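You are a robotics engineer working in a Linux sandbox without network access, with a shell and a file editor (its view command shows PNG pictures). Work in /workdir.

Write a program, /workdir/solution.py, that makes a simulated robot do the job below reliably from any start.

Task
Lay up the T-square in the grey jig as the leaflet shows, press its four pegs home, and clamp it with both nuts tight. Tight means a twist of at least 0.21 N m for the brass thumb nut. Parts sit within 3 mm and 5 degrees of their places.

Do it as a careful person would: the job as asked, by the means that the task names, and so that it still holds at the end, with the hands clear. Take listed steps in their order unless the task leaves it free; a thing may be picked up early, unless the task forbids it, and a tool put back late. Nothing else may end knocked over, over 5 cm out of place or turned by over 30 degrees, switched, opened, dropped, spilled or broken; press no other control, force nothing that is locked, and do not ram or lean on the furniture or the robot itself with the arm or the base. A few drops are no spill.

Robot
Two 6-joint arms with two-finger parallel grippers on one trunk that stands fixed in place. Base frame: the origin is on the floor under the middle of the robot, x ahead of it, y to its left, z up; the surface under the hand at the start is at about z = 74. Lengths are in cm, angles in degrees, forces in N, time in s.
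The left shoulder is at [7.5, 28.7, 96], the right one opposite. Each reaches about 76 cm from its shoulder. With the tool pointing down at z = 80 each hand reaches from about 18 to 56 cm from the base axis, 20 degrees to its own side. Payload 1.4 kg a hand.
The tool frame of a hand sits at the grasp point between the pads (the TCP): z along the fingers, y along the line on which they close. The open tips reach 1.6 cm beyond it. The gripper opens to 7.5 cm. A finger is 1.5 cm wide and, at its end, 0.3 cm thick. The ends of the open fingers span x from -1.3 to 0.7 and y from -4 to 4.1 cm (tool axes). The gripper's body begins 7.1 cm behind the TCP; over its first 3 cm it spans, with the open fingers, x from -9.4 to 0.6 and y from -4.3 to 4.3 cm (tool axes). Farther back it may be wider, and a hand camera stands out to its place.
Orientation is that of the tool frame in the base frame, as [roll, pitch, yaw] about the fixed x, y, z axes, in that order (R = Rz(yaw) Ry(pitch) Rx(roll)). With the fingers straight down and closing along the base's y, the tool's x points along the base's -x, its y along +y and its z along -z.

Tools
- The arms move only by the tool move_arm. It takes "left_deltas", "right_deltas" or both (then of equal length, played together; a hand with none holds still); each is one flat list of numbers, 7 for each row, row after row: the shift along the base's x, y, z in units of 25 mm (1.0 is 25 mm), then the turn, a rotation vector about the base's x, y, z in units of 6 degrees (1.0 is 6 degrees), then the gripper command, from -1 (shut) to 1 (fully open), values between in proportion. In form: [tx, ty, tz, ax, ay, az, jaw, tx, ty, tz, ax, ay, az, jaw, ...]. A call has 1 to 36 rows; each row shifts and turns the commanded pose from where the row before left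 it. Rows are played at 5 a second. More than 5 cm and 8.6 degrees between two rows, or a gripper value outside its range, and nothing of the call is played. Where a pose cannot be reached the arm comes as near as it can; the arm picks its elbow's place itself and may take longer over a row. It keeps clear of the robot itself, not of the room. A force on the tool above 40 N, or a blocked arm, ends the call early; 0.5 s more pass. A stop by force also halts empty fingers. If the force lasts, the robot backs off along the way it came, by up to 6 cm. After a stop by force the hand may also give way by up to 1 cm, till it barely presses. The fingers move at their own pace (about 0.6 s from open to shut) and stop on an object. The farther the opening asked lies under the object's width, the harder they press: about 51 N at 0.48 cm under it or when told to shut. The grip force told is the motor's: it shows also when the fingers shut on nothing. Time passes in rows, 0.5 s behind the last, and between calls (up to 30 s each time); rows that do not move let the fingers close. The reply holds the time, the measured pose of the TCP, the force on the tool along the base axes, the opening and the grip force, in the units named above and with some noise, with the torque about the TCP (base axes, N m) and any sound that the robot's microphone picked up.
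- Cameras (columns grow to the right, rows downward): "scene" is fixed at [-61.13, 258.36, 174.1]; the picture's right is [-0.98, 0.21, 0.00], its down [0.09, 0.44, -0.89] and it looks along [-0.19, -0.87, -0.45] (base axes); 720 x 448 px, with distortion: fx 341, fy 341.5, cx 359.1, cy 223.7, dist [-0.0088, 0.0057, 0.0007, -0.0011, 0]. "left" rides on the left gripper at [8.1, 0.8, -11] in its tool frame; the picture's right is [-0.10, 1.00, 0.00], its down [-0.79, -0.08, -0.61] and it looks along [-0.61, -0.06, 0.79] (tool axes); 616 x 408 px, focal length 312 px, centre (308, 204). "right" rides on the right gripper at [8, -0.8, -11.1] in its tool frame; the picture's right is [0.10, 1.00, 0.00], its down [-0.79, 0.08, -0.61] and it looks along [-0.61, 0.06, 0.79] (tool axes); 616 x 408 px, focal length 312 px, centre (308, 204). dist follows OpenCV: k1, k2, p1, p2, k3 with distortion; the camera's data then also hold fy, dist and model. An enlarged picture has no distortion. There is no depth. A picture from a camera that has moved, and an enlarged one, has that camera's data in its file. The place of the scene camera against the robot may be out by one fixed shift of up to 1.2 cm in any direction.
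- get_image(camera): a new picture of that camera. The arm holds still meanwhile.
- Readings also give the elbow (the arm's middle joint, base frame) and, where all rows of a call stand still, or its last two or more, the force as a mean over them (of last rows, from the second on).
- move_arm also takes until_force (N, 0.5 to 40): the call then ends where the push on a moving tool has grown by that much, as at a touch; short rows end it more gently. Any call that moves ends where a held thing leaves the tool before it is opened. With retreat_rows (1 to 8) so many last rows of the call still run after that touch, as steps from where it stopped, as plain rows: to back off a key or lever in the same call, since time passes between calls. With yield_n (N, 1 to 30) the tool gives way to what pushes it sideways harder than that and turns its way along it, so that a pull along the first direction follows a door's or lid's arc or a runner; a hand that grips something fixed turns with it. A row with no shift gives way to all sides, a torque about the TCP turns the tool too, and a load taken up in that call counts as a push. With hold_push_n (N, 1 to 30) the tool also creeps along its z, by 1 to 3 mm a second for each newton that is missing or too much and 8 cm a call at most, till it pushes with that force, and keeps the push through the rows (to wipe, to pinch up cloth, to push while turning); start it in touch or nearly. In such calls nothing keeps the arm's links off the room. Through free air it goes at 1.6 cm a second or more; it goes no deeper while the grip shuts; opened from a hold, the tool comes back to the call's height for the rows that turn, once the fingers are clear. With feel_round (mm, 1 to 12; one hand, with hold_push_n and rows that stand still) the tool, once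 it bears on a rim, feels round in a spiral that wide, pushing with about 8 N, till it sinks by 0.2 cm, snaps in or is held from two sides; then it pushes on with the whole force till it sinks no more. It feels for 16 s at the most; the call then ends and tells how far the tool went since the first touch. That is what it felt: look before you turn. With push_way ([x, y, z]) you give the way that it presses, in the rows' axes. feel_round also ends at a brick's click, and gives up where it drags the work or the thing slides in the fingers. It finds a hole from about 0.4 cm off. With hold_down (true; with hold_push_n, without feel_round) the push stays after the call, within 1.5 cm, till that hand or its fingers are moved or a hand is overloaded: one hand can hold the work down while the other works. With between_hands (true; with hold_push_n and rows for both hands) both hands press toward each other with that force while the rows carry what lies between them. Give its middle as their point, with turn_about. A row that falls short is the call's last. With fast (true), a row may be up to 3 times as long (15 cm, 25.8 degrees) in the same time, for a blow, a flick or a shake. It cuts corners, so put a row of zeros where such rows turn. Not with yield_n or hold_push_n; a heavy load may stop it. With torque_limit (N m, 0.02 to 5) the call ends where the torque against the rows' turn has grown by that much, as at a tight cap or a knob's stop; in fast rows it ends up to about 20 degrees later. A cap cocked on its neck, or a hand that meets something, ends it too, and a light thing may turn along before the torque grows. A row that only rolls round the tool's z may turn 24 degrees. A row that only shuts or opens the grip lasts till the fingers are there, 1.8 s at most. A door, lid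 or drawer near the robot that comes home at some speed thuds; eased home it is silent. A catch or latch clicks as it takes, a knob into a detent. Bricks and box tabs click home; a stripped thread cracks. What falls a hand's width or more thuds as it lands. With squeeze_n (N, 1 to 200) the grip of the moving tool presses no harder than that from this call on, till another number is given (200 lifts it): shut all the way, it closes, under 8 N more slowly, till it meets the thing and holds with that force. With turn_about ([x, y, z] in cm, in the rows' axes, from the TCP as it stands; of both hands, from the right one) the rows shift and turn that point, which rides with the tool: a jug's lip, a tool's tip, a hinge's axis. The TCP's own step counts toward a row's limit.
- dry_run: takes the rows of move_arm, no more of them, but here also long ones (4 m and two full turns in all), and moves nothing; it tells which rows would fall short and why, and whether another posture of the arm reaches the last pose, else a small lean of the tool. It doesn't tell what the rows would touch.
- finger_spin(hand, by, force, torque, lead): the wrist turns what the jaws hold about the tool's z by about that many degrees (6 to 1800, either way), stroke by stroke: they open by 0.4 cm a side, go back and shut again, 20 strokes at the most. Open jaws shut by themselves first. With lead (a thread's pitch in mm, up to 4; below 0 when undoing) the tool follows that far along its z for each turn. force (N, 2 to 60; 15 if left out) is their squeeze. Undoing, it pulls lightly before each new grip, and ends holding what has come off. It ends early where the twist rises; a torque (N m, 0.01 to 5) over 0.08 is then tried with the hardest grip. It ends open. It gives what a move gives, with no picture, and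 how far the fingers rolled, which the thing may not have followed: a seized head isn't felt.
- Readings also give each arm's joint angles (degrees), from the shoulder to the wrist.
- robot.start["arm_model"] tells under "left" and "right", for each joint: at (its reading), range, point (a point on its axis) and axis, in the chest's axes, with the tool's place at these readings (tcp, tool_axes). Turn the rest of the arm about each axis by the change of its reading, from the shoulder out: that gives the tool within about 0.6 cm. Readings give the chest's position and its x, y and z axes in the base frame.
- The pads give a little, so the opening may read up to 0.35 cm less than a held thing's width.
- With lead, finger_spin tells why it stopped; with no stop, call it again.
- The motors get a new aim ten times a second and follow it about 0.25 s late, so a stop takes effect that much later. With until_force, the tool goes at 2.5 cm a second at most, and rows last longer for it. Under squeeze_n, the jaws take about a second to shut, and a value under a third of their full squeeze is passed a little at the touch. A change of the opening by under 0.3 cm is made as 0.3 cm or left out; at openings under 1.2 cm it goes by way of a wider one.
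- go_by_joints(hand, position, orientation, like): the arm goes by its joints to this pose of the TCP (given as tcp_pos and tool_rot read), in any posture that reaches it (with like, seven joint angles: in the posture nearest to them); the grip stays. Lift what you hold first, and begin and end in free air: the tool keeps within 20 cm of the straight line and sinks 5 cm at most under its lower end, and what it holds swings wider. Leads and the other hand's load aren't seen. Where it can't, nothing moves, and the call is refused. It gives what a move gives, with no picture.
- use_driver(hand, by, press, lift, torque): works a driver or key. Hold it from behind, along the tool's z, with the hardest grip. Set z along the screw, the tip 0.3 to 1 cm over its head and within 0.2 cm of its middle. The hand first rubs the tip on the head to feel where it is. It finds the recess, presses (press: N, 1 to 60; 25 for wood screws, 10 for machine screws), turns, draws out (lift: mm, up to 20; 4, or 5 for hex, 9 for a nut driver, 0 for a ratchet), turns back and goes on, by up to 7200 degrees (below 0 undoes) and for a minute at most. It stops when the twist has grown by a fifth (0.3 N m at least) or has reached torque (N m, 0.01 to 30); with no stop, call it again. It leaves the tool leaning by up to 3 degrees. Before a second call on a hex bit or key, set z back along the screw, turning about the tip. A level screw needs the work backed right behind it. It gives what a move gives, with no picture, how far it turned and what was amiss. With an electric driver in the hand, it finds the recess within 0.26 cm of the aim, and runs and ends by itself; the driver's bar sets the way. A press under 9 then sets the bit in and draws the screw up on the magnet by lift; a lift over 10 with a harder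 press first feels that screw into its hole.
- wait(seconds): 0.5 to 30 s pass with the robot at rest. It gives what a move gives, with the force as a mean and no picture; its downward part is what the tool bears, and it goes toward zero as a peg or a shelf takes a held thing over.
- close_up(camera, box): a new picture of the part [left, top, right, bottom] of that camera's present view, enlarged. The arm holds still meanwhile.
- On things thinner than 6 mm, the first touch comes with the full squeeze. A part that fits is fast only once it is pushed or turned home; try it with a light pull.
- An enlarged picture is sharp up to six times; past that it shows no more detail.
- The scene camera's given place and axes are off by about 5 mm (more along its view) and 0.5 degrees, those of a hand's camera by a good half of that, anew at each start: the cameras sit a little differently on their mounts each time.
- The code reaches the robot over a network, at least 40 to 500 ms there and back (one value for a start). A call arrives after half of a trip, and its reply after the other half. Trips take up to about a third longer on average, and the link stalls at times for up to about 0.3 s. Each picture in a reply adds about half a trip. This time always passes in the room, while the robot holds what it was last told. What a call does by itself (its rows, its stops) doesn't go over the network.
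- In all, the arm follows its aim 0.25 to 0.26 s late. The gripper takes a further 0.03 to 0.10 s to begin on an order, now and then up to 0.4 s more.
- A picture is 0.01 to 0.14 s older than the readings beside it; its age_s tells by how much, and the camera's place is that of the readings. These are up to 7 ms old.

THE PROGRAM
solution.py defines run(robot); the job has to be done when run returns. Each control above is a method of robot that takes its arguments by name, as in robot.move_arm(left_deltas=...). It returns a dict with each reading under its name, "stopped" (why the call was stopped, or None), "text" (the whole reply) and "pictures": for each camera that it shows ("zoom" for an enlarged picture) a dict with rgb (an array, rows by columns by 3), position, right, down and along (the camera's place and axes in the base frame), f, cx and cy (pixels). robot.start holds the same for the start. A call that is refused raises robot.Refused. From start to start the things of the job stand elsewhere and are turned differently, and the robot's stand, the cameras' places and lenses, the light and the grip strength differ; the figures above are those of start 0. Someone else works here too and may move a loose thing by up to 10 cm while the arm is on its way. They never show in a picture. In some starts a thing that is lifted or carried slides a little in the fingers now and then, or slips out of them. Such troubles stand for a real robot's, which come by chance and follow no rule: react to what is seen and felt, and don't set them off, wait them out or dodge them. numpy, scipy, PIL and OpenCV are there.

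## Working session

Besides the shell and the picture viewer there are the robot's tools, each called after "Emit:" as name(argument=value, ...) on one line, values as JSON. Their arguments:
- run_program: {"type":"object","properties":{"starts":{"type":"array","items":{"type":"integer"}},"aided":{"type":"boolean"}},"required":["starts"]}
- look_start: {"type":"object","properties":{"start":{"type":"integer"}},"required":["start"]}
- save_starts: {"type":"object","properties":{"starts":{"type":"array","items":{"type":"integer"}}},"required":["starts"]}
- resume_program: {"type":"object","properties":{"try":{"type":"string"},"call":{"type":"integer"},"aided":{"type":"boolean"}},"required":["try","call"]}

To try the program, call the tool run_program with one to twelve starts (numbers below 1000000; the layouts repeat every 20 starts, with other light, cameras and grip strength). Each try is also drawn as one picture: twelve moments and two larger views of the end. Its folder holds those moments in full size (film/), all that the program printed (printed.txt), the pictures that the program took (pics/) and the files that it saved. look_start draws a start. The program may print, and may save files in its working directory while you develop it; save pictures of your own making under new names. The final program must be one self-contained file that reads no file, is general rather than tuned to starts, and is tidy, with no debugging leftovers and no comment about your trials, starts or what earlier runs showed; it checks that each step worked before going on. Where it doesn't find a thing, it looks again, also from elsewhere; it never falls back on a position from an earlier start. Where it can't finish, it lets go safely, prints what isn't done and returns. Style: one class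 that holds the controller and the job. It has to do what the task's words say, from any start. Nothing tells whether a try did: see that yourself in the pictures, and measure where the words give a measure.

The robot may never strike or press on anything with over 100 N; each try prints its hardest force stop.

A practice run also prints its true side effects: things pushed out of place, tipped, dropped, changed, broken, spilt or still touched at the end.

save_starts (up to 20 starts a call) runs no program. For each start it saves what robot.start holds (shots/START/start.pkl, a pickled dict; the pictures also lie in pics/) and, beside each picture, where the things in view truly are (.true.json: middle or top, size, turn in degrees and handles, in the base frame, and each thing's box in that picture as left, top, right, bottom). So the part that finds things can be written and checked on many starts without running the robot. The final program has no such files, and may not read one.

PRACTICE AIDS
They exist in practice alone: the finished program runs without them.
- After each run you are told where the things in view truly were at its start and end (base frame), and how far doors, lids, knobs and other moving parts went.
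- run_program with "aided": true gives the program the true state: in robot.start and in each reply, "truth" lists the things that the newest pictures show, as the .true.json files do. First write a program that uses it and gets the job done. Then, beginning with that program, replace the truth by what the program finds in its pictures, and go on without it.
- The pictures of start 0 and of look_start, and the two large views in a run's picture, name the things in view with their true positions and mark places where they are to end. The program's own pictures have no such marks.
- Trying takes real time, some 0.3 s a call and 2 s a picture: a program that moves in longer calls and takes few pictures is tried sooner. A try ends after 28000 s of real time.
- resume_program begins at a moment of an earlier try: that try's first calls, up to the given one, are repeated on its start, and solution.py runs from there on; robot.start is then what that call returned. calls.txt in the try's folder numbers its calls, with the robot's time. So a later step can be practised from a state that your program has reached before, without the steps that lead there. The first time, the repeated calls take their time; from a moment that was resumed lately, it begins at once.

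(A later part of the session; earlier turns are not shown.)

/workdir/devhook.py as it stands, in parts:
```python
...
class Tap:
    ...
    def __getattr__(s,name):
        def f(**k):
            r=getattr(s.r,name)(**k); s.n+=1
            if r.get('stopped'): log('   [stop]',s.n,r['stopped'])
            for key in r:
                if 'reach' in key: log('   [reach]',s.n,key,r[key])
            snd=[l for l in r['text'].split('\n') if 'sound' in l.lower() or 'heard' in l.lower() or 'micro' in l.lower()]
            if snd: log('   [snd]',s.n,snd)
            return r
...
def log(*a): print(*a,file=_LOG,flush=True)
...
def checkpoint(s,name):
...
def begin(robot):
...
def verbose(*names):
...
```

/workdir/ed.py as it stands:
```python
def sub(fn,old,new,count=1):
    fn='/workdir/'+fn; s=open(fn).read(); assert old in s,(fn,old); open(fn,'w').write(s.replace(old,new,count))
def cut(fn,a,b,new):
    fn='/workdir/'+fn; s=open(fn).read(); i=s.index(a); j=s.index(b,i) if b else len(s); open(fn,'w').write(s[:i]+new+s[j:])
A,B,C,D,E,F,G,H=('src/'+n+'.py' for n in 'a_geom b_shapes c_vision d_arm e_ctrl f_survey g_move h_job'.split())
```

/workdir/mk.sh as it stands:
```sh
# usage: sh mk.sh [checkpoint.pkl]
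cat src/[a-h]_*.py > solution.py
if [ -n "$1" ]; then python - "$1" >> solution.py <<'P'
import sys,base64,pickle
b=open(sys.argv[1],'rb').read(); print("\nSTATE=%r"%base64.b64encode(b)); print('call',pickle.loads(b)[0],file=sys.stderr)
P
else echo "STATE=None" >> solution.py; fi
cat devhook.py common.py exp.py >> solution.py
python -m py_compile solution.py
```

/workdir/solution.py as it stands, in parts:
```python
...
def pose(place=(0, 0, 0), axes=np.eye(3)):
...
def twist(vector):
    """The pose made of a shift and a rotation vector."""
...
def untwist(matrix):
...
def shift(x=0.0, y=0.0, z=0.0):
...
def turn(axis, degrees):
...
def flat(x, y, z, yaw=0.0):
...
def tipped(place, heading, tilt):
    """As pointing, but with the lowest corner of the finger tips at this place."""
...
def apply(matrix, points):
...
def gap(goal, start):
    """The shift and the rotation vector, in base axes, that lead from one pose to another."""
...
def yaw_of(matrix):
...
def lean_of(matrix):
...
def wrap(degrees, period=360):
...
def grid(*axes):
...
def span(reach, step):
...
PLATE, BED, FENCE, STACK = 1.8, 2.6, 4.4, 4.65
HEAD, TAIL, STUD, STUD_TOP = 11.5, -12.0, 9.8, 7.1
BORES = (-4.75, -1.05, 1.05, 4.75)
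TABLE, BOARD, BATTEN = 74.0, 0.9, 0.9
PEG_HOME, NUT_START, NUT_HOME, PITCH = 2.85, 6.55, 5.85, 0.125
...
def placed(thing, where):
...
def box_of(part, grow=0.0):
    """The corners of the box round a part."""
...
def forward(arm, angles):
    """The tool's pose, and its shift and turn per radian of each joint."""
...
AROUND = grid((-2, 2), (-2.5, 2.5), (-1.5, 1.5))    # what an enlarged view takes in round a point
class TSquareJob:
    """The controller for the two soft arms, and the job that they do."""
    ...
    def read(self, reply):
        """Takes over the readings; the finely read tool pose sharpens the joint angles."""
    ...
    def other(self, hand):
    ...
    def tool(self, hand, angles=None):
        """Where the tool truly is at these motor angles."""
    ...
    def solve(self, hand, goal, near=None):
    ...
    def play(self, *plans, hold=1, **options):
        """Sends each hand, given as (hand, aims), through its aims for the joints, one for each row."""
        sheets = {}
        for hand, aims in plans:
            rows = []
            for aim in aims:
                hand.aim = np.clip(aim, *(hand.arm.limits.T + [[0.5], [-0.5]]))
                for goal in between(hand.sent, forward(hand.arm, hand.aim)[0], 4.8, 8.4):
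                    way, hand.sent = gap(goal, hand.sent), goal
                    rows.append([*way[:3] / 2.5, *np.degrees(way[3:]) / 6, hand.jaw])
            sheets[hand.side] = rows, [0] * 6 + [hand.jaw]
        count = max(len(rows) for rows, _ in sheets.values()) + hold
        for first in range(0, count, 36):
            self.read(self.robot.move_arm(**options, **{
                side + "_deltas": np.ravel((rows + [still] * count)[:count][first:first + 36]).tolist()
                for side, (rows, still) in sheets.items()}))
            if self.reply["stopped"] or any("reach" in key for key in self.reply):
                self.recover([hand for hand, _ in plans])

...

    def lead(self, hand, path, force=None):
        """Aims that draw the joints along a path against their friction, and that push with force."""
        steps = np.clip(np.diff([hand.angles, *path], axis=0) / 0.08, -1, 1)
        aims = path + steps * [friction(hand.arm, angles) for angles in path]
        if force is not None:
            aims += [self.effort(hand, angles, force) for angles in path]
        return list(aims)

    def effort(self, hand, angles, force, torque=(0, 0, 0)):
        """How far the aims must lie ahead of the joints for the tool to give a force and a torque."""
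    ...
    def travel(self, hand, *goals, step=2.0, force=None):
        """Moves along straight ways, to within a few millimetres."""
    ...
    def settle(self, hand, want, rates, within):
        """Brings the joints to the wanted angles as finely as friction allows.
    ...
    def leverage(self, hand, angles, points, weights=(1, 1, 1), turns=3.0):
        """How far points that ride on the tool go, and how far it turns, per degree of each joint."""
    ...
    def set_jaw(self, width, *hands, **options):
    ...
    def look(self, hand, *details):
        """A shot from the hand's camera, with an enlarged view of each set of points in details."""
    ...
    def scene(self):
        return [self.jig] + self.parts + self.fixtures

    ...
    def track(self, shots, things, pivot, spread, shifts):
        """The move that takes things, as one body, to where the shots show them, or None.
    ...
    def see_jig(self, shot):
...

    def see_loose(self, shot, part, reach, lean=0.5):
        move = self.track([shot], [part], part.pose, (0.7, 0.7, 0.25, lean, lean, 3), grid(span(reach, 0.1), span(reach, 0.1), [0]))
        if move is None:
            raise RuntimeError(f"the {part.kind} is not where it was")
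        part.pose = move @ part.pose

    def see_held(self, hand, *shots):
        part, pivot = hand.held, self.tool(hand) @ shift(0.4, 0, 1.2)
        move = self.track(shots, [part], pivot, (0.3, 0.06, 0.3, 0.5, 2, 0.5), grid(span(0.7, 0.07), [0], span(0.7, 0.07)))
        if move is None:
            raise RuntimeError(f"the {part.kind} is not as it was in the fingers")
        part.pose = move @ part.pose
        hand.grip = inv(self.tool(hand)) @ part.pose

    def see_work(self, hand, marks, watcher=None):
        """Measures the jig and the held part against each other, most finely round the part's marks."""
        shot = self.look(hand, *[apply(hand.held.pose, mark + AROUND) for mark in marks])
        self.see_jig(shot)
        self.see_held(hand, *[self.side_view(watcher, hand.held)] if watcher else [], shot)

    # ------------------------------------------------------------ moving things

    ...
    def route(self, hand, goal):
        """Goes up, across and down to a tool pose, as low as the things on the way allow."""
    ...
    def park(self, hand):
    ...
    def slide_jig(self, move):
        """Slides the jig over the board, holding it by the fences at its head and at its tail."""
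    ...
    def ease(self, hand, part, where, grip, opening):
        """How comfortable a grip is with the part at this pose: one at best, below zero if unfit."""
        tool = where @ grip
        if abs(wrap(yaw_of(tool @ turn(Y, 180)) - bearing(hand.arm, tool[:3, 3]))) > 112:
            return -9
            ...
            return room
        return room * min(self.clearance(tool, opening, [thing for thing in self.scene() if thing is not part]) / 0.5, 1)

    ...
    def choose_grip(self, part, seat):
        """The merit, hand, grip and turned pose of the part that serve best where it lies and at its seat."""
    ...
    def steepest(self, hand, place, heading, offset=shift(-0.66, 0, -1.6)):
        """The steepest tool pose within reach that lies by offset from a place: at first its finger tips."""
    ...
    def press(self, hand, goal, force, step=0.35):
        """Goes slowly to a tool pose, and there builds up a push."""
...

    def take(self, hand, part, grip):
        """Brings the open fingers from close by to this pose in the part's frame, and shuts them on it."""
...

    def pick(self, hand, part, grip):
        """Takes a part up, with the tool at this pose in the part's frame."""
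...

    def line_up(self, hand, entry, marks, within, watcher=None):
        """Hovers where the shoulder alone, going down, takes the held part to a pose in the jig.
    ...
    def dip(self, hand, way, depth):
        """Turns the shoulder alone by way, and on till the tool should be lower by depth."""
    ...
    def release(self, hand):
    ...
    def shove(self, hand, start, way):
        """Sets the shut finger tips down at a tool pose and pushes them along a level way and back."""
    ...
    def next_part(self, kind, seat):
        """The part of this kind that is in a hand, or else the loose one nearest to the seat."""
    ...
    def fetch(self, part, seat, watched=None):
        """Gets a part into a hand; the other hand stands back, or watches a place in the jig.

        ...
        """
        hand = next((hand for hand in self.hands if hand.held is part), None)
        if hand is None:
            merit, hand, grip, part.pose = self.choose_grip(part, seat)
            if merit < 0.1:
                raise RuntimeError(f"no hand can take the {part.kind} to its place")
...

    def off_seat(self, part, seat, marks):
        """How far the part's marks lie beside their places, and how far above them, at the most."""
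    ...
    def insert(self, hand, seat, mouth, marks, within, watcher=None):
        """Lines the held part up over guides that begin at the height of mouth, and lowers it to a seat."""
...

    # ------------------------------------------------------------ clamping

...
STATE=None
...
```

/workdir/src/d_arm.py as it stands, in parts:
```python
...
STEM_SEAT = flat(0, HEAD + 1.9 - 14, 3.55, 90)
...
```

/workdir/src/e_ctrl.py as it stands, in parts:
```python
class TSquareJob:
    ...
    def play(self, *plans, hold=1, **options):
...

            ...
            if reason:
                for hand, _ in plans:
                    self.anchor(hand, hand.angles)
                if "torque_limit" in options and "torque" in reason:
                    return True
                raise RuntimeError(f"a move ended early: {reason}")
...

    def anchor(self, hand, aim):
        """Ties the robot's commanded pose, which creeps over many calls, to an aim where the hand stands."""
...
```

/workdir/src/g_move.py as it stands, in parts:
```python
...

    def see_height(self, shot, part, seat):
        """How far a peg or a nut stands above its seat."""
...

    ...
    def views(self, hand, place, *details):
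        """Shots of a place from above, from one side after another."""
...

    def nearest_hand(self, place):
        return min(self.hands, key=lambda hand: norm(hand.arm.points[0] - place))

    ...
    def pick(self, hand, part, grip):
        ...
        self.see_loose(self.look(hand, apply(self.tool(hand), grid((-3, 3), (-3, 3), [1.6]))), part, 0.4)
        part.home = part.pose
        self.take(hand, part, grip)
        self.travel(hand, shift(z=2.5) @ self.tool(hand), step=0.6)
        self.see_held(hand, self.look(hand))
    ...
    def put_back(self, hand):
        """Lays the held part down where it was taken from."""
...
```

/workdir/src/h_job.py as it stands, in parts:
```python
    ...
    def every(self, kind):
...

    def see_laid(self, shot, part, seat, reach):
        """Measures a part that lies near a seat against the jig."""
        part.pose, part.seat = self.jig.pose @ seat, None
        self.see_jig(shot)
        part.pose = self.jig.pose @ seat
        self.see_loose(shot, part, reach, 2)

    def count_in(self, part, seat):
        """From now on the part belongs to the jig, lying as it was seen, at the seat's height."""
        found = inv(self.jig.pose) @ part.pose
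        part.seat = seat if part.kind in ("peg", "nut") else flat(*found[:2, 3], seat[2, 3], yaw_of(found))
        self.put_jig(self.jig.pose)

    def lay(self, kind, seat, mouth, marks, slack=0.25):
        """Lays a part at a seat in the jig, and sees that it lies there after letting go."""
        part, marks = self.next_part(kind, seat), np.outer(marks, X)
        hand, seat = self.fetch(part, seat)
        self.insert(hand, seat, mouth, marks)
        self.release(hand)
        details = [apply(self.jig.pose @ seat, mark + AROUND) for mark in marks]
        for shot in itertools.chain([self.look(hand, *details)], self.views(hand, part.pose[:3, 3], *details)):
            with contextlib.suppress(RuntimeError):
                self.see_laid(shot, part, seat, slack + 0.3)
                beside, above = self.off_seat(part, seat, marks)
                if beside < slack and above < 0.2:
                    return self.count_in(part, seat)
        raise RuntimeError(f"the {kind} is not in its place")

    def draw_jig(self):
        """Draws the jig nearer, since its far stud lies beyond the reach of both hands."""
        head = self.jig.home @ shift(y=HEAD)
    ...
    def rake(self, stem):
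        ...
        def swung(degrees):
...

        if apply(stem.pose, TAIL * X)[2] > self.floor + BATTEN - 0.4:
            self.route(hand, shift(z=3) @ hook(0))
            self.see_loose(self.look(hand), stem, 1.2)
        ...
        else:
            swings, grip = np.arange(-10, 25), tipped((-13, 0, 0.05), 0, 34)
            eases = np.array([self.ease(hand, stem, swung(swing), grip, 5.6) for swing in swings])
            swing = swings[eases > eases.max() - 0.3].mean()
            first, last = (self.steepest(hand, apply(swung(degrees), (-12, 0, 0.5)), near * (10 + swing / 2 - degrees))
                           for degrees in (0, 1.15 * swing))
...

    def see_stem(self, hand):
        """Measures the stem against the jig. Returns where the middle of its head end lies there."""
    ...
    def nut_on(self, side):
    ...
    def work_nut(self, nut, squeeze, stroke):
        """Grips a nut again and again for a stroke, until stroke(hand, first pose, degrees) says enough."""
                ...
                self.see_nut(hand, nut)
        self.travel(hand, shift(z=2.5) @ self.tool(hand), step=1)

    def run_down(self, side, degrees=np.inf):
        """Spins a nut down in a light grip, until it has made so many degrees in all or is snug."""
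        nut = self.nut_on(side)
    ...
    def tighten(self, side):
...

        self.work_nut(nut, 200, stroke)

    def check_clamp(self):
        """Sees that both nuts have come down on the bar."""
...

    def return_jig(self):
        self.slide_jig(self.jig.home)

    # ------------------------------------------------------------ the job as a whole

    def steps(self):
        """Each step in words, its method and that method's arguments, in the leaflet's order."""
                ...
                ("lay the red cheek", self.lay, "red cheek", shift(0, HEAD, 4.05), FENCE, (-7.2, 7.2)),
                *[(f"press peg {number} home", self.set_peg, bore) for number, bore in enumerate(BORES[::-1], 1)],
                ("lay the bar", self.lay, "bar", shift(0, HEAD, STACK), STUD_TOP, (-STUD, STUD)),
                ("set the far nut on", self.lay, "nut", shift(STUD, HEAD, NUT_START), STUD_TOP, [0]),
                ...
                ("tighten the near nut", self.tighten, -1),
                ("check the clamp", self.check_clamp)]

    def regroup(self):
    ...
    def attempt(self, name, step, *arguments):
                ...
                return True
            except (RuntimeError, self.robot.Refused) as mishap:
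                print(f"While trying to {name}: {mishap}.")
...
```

```bash
cd /workdir && python - <<'EOF'
from ed import *
# controller
sub(E,'''                for hand, _ in plans:
                    self.anchor(hand, hand.angles)
''','''                for hand, _ in plans:
                    hand.aim, hand.sent = hand.angles, hand.reading
                    self.anchor(hand, hand.angles)
''')
cut(E,'        hand.aim = np.clip(aim, *(hand.arm.limits.T + [[0.5], [-0.5]]))\n        hand.sent = forward','    def lead(','''        aim = np.clip(aim, *(hand.arm.limits.T + [[0.5], [-0.5]]))
        goal = forward(hand.arm, aim)[0]
        with contextlib.suppress(self.robot.Refused):
            self.read(self.robot.go_by_joints(
                hand=hand.side, position=goal[:3, 3].tolist(), like=list(self.reply[hand.side + "_joint angles"]),
                orientation=Rotation.from_matrix(goal[:3, :3]).as_euler("xyz", degrees=True).tolist()))
            hand.aim, hand.sent = aim, goal

''')
sub(G,'return [self.jig] + self.parts + self.fixtures','return [self.jig] * (self.jig.pose is not None) + self.parts + self.fixtures')
sub(G,'''    def see_loose(self, shot, part, reach, lean=0.5):
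        move = self.track([shot], [part], part.pose, (0.7, 0.7, 0.25, lean, lean, 3), grid(span(reach, 0.1), span(reach, 0.1), [0]))
''','''    def see_loose(self, shot, part, reach, rise=0.25):
        """Finds a part within reach of where it is expected, and by about rise above or below."""
        spread = 0.7, 0.7, rise, 2 * rise, 2 * rise, 3
        move = self.track([shot], [part], part.pose, spread, grid(span(reach, 0.1), span(reach, 0.1), [0]))
''')
cut(G,'    def see_held(','    def see_work(','''    def see_held(self, hand, *shots):
        """Measures how the held part sits in the fingers, where it may have slid or tipped."""
        part, pivot = hand.held, self.tool(hand) @ shift(0.4, 0, 1.2)
        for reach, tip in [(0.7, 0)] + [(1.4, tip) for tip in (0, 6, -6, 12, -12, 20, -20)]:
            part.pose = pivot @ turn(Y, tip) @ inv(pivot) @ self.tool(hand) @ hand.grip
            move = self.track(shots, [part], pivot, (0.3, 0.06, 0.3, 0.5, 2, 0.5), grid(span(reach, 0.07), [0], span(reach, 0.07)))
            part.lost = move is None
            if not part.lost:
                part.pose = move @ part.pose
                hand.grip = inv(self.tool(hand)) @ part.pose
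                return
        part.pose = self.tool(hand) @ hand.grip
        raise RuntimeError(f"the {part.kind} is not as it was in the fingers")

''')
sub(G,'''    def nearest_hand(''','''    def second_looks(self, hand, place, *details):
        """A shot from where the hand is, and then others from above."""
        yield self.look(hand, *details)
        yield from self.views(hand, place, *details)

    def nearest_hand(''')

sub(H,'''        if hand is None:
            if part.lost:
''','''        if hand and part.lost:
            try:
                self.see_held(hand, self.look(hand))
            except RuntimeError:
                self.put_back(hand)
        if hand is None or hand.held is None:
            if part.lost:
''')
cut(H,'    def see_laid(','    def draw_jig(','''    def see_laid(self, shot, part, seat, reach):
        """Measures where a part lies in the jig, near a seat and at its height. Returns that pose."""
        known, part.seat, part.pose = part.seat, None, self.jig.pose @ seat
        try:
            self.see_jig(shot)
            part.pose = self.jig.pose @ seat
            self.see_loose(shot, part, reach, 0.02)
        finally:
            part.seat = known
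        found = inv(self.jig.pose) @ part.pose
        return flat(*found[:2, 3], seat[2, 3], yaw_of(found))

    def count_in(self, part, seat):
        """From now on the part belongs to the jig and moves with it."""
        part.seat, part.pose = seat, self.jig.pose @ seat

    def lay(self, kind, seat, mouth, marks, slack=0.25):
        """Lays a part at a seat in the jig, and sees that it lies there after letting go."""
        part, marks = self.next_part(kind, seat), np.outer(marks, X)
        hand, seat = self.fetch(part, seat)
        self.insert(hand, seat, mouth, marks)
        self.release(hand)
        for shot in self.second_looks(hand, part.pose[:3, 3], *[apply(part.pose, mark + AROUND) for mark in marks]):
            with contextlib.suppress(RuntimeError):
                found = self.see_laid(shot, part, seat, slack + 0.3)
                if self.off_seat(part, seat, marks)[0] < slack:
                    return self.count_in(part, seat if kind == "nut" else found)
        raise RuntimeError(f"the {kind} is not in its place")

''')
sub(H,'''        if apply(stem.pose, TAIL * X)[2] > self.floor + BATTEN - 0.4:
''','''        swings, grip = np.arange(-10, 36), tipped((-13, 0, 0.05), 0, 34)
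        eases = np.array([self.ease(hand, stem, swung(swing), grip, 5.6) for swing in swings])
        swing = swings[eases > eases.max() - 0.3].mean()
        if swing > 17:
''')
sub(H,'''            swings, grip = np.arange(-10, 25), tipped((-13, 0, 0.05), 0, 34)
            eases = np.array([self.ease(hand, stem, swung(swing), grip, 5.6) for swing in swings])
            swing = swings[eases > eases.max() - 0.3].mean()
''','')
cut(H,'    def see_stem(','    # ------------------------------------------------------------ clamping','''    def see_stem(self, hand, seat):
        """Measures the stem, which is expected at a seat, against the jig."""
        stem, head = self.every("stem")[0], apply(self.jig.pose, (0, HEAD, 4))
        self.count_in(stem, seat)
        self.route(hand, self.steepest(hand, head, -20 * hand.aside, shift(2, 0, -6)))
        shot = self.look(hand, apply(self.jig.pose, grid((-8, 8), (HEAD - 3, HEAD + 3), [4])))
        self.count_in(stem, self.see_laid(shot, stem, seat, 2.2))

    def push_stem_home(self):
        """Pushes the stem by its tail end against the stop at the head."""
        stem, hand = self.every("stem")[0], self.nearest_hand(apply(self.jig.pose, TAIL * Y))
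        for beyond in (1.7, 2.1, 2.5):
            tail, short = stem.seat[1, 3] - 14, STEM_SEAT[1, 3] - stem.seat[1, 3]
            self.shove(hand, self.jig.pose @ tipped((0, tail - 2, 2.7), 90, 33), (short + beyond) * self.jig.pose[:3, 1])
            self.see_stem(hand, shift(y=short) @ stem.seat)
            if stem.seat[1, 3] > STEM_SEAT[1, 3] - 0.1:
                return
        raise RuntimeError("the stem does not lie against its stop")

    def lay_filler(self, side):
        """Pushes the stem's head out of the bay on this side (1: the far one), and lays a filler there."""
        stem, hand = self.every("stem")[0], self.nearest_hand(apply(self.jig.pose, TAIL * Y))
        for attempt in range(4):
            inside, edge = side * apply(stem.seat, 12 * X)[0], apply(stem.seat, (8, -1.9 * side, 0))[0]
            if inside < (-0.15 if side > 0 else 0.1) or any(one.held for one in self.hands):
                return self.lay("filler", shift(4.75 if side > 0 else -4.81, HEAD, 3.55), FENCE, (-2.85, 2.85))
            start, way = (edge + 1.3, inside + 1.0) if side > 0 else (edge - 2.0, inside + 1.7)
            self.shove(hand, self.jig.pose @ tipped((start, 7, 2.8), 0, 30), -side * (way + 0.3 * attempt) * self.jig.pose[:3, 0])
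            self.see_stem(hand, STEM_SEAT)
        raise RuntimeError("the stem lies in the filler's way")

    def peg_seat(self, bore):
        """The seat of a peg, under the hole in the red cheek that is nearest to this place along the head."""
        holes = apply(self.every("red cheek")[0].seat, np.outer(BORES, X))
        return shift(*holes[np.abs(holes[:, 0] - bore).argmin(), :2], PEG_HOME)

    def drive(self, hand):
        """Presses the held peg down ever harder, until it is heard to snap home, and lets go."""
        for force in range(7, 32, 4):
            if "snap" not in self.heard:
                self.play((hand, [hand.angles + self.effort(hand, hand.angles, -force * Z)]), hold=3)
        self.release(hand)

    def set_peg(self, bore):
        """Sets a peg into its hole, with the other hand watching from the side, and presses it down."""
        marks, peg = np.zeros((1, 3)), self.next_part("peg", self.peg_seat(bore))
        hand, seat = self.fetch(peg, shift(z=0.3) @ self.peg_seat(bore), watched=True)
        seat, self.heard = shift(z=-0.3) @ seat, ""
        self.dip(hand, self.line_up(hand, shift(z=STACK - 0.05 - PEG_HOME) @ seat, marks, 0.04, self.other(hand)), 0.8)
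        self.see_jig(self.look(hand, box_of(peg, 2)))
        if self.off_seat(peg, seat, marks)[1] > 1.6:
            raise RuntimeError("the peg stands on the edge of its hole")
        self.press(hand, self.jig.pose @ shift(z=0.6) @ seat @ inv(hand.grip), -3 * Z, 0.25)
        self.off_seat(peg, seat, marks)
        self.drive(hand)
        self.count_in(peg, seat)

    def see_proud(self, hand, part):
        """How far a peg or a nut stands above its seat."""
        for shot in self.second_looks(hand, part.pose[:3, 3], box_of(part, 2)):
            with contextlib.suppress(RuntimeError):
                self.see_jig(shot)
                return self.see_height(shot, part)
        raise RuntimeError(f"the {part.kind} is not at its place")

    def check_peg(self, bore):
        """Sees that a peg is home, and grips and presses it again while it is not."""
        peg = min(self.every("peg"), key=lambda peg: norm((peg.pose - self.jig.pose @ self.peg_seat(bore))[:3, 3]))
        hand = min(self.hands, key=lambda hand: norm((self.tool(hand) - peg.pose)[:3, 3]))
        for _ in range(3):
            proud = self.see_proud(hand, peg)
            if proud < (0.25 if "snap" in self.heard else 0.12):
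                return
            _, hand, grip, where = self.choose_grip(placed(peg, shift(z=proud) @ peg.pose), shift(z=0.3) @ peg.seat)
            self.park(self.other(hand))
            hand.jaw, self.heard, hold = 2.6 / 3.75 - 1, "", inv(self.jig.pose) @ where @ grip
            self.route(hand, shift(z=2.5) @ self.jig.pose @ hold)
            self.see_jig(self.look(hand, box_of(peg, 2)))
            self.travel(hand, self.jig.pose @ hold, step=0.8)
            self.grasp(hand, peg, self.jig.pose @ hold)
            self.drive(hand)
        raise RuntimeError("the peg does not go home")

''')
cut(G,'    def see_height(','    def see_held(','''    def see_height(self, shot, part):
        """How far a peg or a nut in the jig stands above its seat."""
        move = self.track([shot], [part], part.pose, (0.03, 0.03, 1, 0.3, 0.3, 8), grid([0], [0], span(1.3, 0.03)))
        if move is None:
            raise RuntimeError(f"the {part.kind} is not at its place")
        return (move @ part.pose - part.pose)[2, 3]

''')
cut(G,'    def take(','    def pick(','''    def grasp(self, hand, part, goal):
        """Brings the open fingers from close by to a tool pose, and shuts them on a part."""
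        want = self.solve(hand, goal, hand.angles)[0]
        self.settle(hand, want, self.leverage(hand, want, apply(goal, [(0, 0, 1.6)]), (0.6, 0.6, 1), 2), 0.08)
        askew = untwist(inv(self.tool(hand)) @ goal)
        self.set_jaw(0, hand)
        part.lost = not -0.5 < hand.width - part.size[1] < 0.3
        if part.lost:
            raise RuntimeError(f"the {part.kind} is not between the fingers")
        return askew

''')
sub(G,'''        part.home = part.pose
        self.take(hand, part, grip)
''','''        askew = self.grasp(hand, part, part.pose @ grip)
        hand.held, hand.grip, part.home = part, twist(askew * (1, 0, 1, 0, 1, 0)) @ inv(grip), part.pose
''')
cut(H,'    def check_clamp(','    # ------------------------------------------------------------ the job as a whole','''    def check_nut(self, side):
        """Sees that a nut has come down on the bar."""
        nut = self.nut_on(side)
        hand = min(self.hands, key=lambda hand: norm((self.tool(hand) - nut.pose)[:3, 3]))
        nut.seat[2, 3] += self.see_proud(hand, nut)
        if nut.seat[2, 3] > NUT_HOME + 0.25:
            raise RuntimeError("the nut is not down on the bar")

    def return_jig(self):
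        if norm(gap(self.jig.home, self.jig.pose)[:2]) > 1.2:
            self.slide_jig(self.jig.home)

''')
sub(H,'''        self.work_nut(nut, 200, stroke)
''','''        hand = self.work_nut(nut, 200, stroke)
        if nut.seat[2, 3] + self.see_proud(hand, nut) > NUT_HOME + 0.3:
            raise RuntimeError("the nut is not down on the bar")
''')
cut(H,'    def check_nut(','    def return_jig(','')
sub(H,'''        self.travel(hand, shift(z=2.5) @ self.tool(hand), step=1)

    def run_down''','''        self.travel(hand, shift(z=2.5) @ self.tool(hand), step=1)
        return hand

    def run_down''')
sub(H,'''                *[(f"press peg {number} home", self.set_peg, bore) for number, bore in enumerate(BORES[::-1], 1)],
''','''                *[step for number, bore in enumerate(BORES[::-1], 1) for step in (
                    (f"set peg {number} in", self.set_peg, bore), (f"press peg {number} home", self.check_peg, bore))],
''')
sub(H,''',
                ("check the clamp", self.check_clamp)]''',']')
sub(H,'except (RuntimeError, self.robot.Refused) as mishap','except (RuntimeError, ValueError, self.robot.Refused) as mishap')
sub(G,'''if thing is not part]) / 0.5''','''if thing.shape is not part.shape]) / 0.5''')
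EOF
cat > exp.py <<'E'
import resource, traceback
_at=TSquareJob.attempt
def _attempt(s,name,step,*a):
    s.index=getattr(s,'index',0)
    checkpoint(s,f'{s.index:02d}'); log('## STEP',s.index,name,'cpu',round(time.process_time()),'real',time.strftime('%H:%M:%S'),'rss',resource.getrusage(0).ru_maxrss//1024)
    def logged(*a):
        try: return step(*a)
        except Exception as e:
            log('!! MISHAP',s.robot.n,repr(e),[f.name for f in traceback.extract_tb(e.__traceback__)][1:]); raise
    r=_at(s,name,logged,*a); s.index+=1
    if s.index>STOP: raise SystemExit
    return r
TSquareJob.attempt=_attempt
_sw=TSquareJob.swing
def _swing(s,hand,nut,first,angles,**k):
    r=_sw(s,hand,nut,first,angles,**k)
    if hand.jaw<-.9: log('   sw',s.robot.n,round(nut.turned),round(angles[-1],1),round(wrap(yaw_of(nut.pose@first@inv(s.tool(hand)))-90)+90,1),hand.width,apply(inv(nut.pose)@s.tool(hand)@inv(turn(Z,-angles[-1])@first),[0,0,0]),hand.force,hand.torque[2])
    return r
TSquareJob.swing=_swing
_sh=TSquareJob.see_height
def _seeh(s,shot,p):
    r=_sh(s,shot,p); log('  height',p.kind,round(r,2),round(p.seat[2,3],2),s.heard); return r
TSquareJob.see_height=_seeh
_ci=TSquareJob.count_in
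def _count(s,p,seat):
    log('  IN',p.kind,seat[:3,3],round(yaw_of(seat),2),apply(seat,[12,0,0]) if p.kind=='stem' else ''); _ci(s,p,seat)
TSquareJob.count_in=_count
_sk=TSquareJob.seek
def _seek(s,p):
    was=p.pose; _sk(s,p); log('  seek',p.kind,was[:3,3],round(yaw_of(was),1),'->',p.pose[:3,3],round(yaw_of(p.pose),1),round(lean_of(p.pose),1))
TSquareJob.seek=_seek
_sj=TSquareJob.slide_jig
def _slide(s,goal):
    _sj(s,goal); log('  jig',s.jig.pose[:3,3],round(yaw_of(s.jig.pose),1),'goal',goal[:3,3],round(yaw_of(goal),1))
TSquareJob.slide_jig=_slide
verbose('drive','rake')
STOP=99
def run(robot):
    s=begin(robot)
    if STATE is not None:
        s.find_mount=lambda h:None; st=TSquareJob.steps(s)[s.index:]; TSquareJob.steps=lambda s:st; TSquareJob.find_mount=lambda s,h:None; del s.find_mount
    try: s.run()
    except SystemExit: pass
    log('## END',s.robot.n,s.reply['t'],time.process_time())
E
python - <<'EOF'
from ed import *
sub('devhook.py','''            r=getattr(s.r,name)(**k); s.n+=1
''','''            try: r=getattr(s.r,name)(**k)
            except s.Refused as e: log('   [refused]',s.n,name,e); raise
            s.n+=1
''')
EOF
sh mk.sh && python -m pyflakes solution.py 2>&1 | head; df -h /workdir | tail -1; du -sh runs; free -m
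```

```text
python3.13: No module named pyflakes
/dev/vda        252G  2.5G   79G   3% /
890M	runs
               total        used        free      shared  buff/cache   available
Mem:            3984         291        3763          13         107        3693
Swap:              0           0           0
```

```bash
cd /workdir && ls && wc -l src/*.py solution.py && cat exp.py && free -m
```

```text
__pycache__
cal.pkl
common.py
dev.py
devhook.py
ed.py
exp.py
exp_nut.py
fing.pkl
jigfit.pkl
kin.py
last.py
lg.sh
lib0.py
lib1.py
meas.py
meas2.py
meas3.py
mk.sh
off.py
pics
plot.py
runs
sets.pkl
shots
show.py
solution.py
src
src_ctx5
start0
t1.py
t10.py
t11.py
t12.py
t13.py
t14.py
t15.py
t16.py
t2.py
t3.py
t4.py
t5.py
t6.py
t7.py
t8.py
t9.py
v
vis.py
vs.py
    96 src/a_geom.py
   179 src/b_shapes.py
   280 src/c_vision.py
    84 src/d_arm.py
   199 src/e_ctrl.py
    70 src/f_survey.py
   325 src/g_move.py
   396 src/h_job.py
  1761 solution.py
  3390 total
import resource, traceback
_at=TSquareJob.attempt
def _attempt(s,name,step,*a):
    s.index=getattr(s,'index',0)
    checkpoint(s,f'{s.index:02d}'); log('## STEP',s.index,name,'cpu',round(time.process_time()),'real',time.strftime('%H:%M:%S'),'rss',resource.getrusage(0).ru_maxrss//1024)
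    def logged(*a):
        try: return step(*a)
        except Exception as e:
            log('!! MISHAP',s.robot.n,repr(e),[f.name for f in traceback.extract_tb(e.__traceback__)][1:]); raise
    r=_at(s,name,logged,*a); s.index+=1
    if s.index>STOP: raise SystemExit
    return r
TSquareJob.attempt=_attempt
_sw=TSquareJob.swing
def _swing(s,hand,nut,first,angles,**k):
    r=_sw(s,hand,nut,first,angles,**k)
    if hand.jaw<-.9: log('   sw',s.robot.n,round(nut.turned),round(angles[-1],1),round(wrap(yaw_of(nut.pose@first@inv(s.tool(hand)))-90)+90,1),hand.width,apply(inv(nut.pose)@s.tool(hand)@inv(turn(Z,-angles[-1])@first),[0,0,0]),hand.force,hand.torque[2])
    return r
TSquareJob.swing=_swing
_sh=TSquareJob.see_height
def _seeh(s,shot,p):
    r=_sh(s,shot,p); log('  height',p.kind,round(r,2),round(p.seat[2,3],2),s.heard); return r
TSquareJob.see_height=_seeh
_ci=TSquareJob.count_in
def _count(s,p,seat):
    log('  IN',p.kind,seat[:3,3],round(yaw_of(seat),2),apply(seat,[12,0,0]) if p.kind=='stem' else ''); _ci(s,p,seat)
TSquareJob.count_in=_count
_sk=TSquareJob.seek
def _seek(s,p):
    was=p.pose; _sk(s,p); log('  seek',p.kind,was[:3,3],round(yaw_of(was),1),'->',p.pose[:3,3],round(yaw_of(p.pose),1),round(lean_of(p.pose),1))
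TSquareJob.seek=_seek
_sj=TSquareJob.slide_jig
def _slide(s,goal):
    _sj(s,goal); log('  jig',s.jig.pose[:3,3],round(yaw_of(s.jig.pose),1),'goal',goal[:3,3],round(yaw_of(goal),1))
TSquareJob.slide_jig=_slide
verbose('drive','rake')
STOP=99
def run(robot):
    s=begin(robot)
    if STATE is not None:
        s.find_mount=lambda h:None; st=TSquareJob.steps(s)[s.index:]; TSquareJob.steps=lambda s:st; TSquareJob.find_mount=lambda s,h:None; del s.find_mount
    try: s.run()
    except SystemExit: pass
    log('## END',s.robot.n,s.reply['t'],time.process_time())
               total        used        free      shared  buff/cache   available
Mem:            3984         291        3763          13         108        3693
Swap:              0           0           0
```

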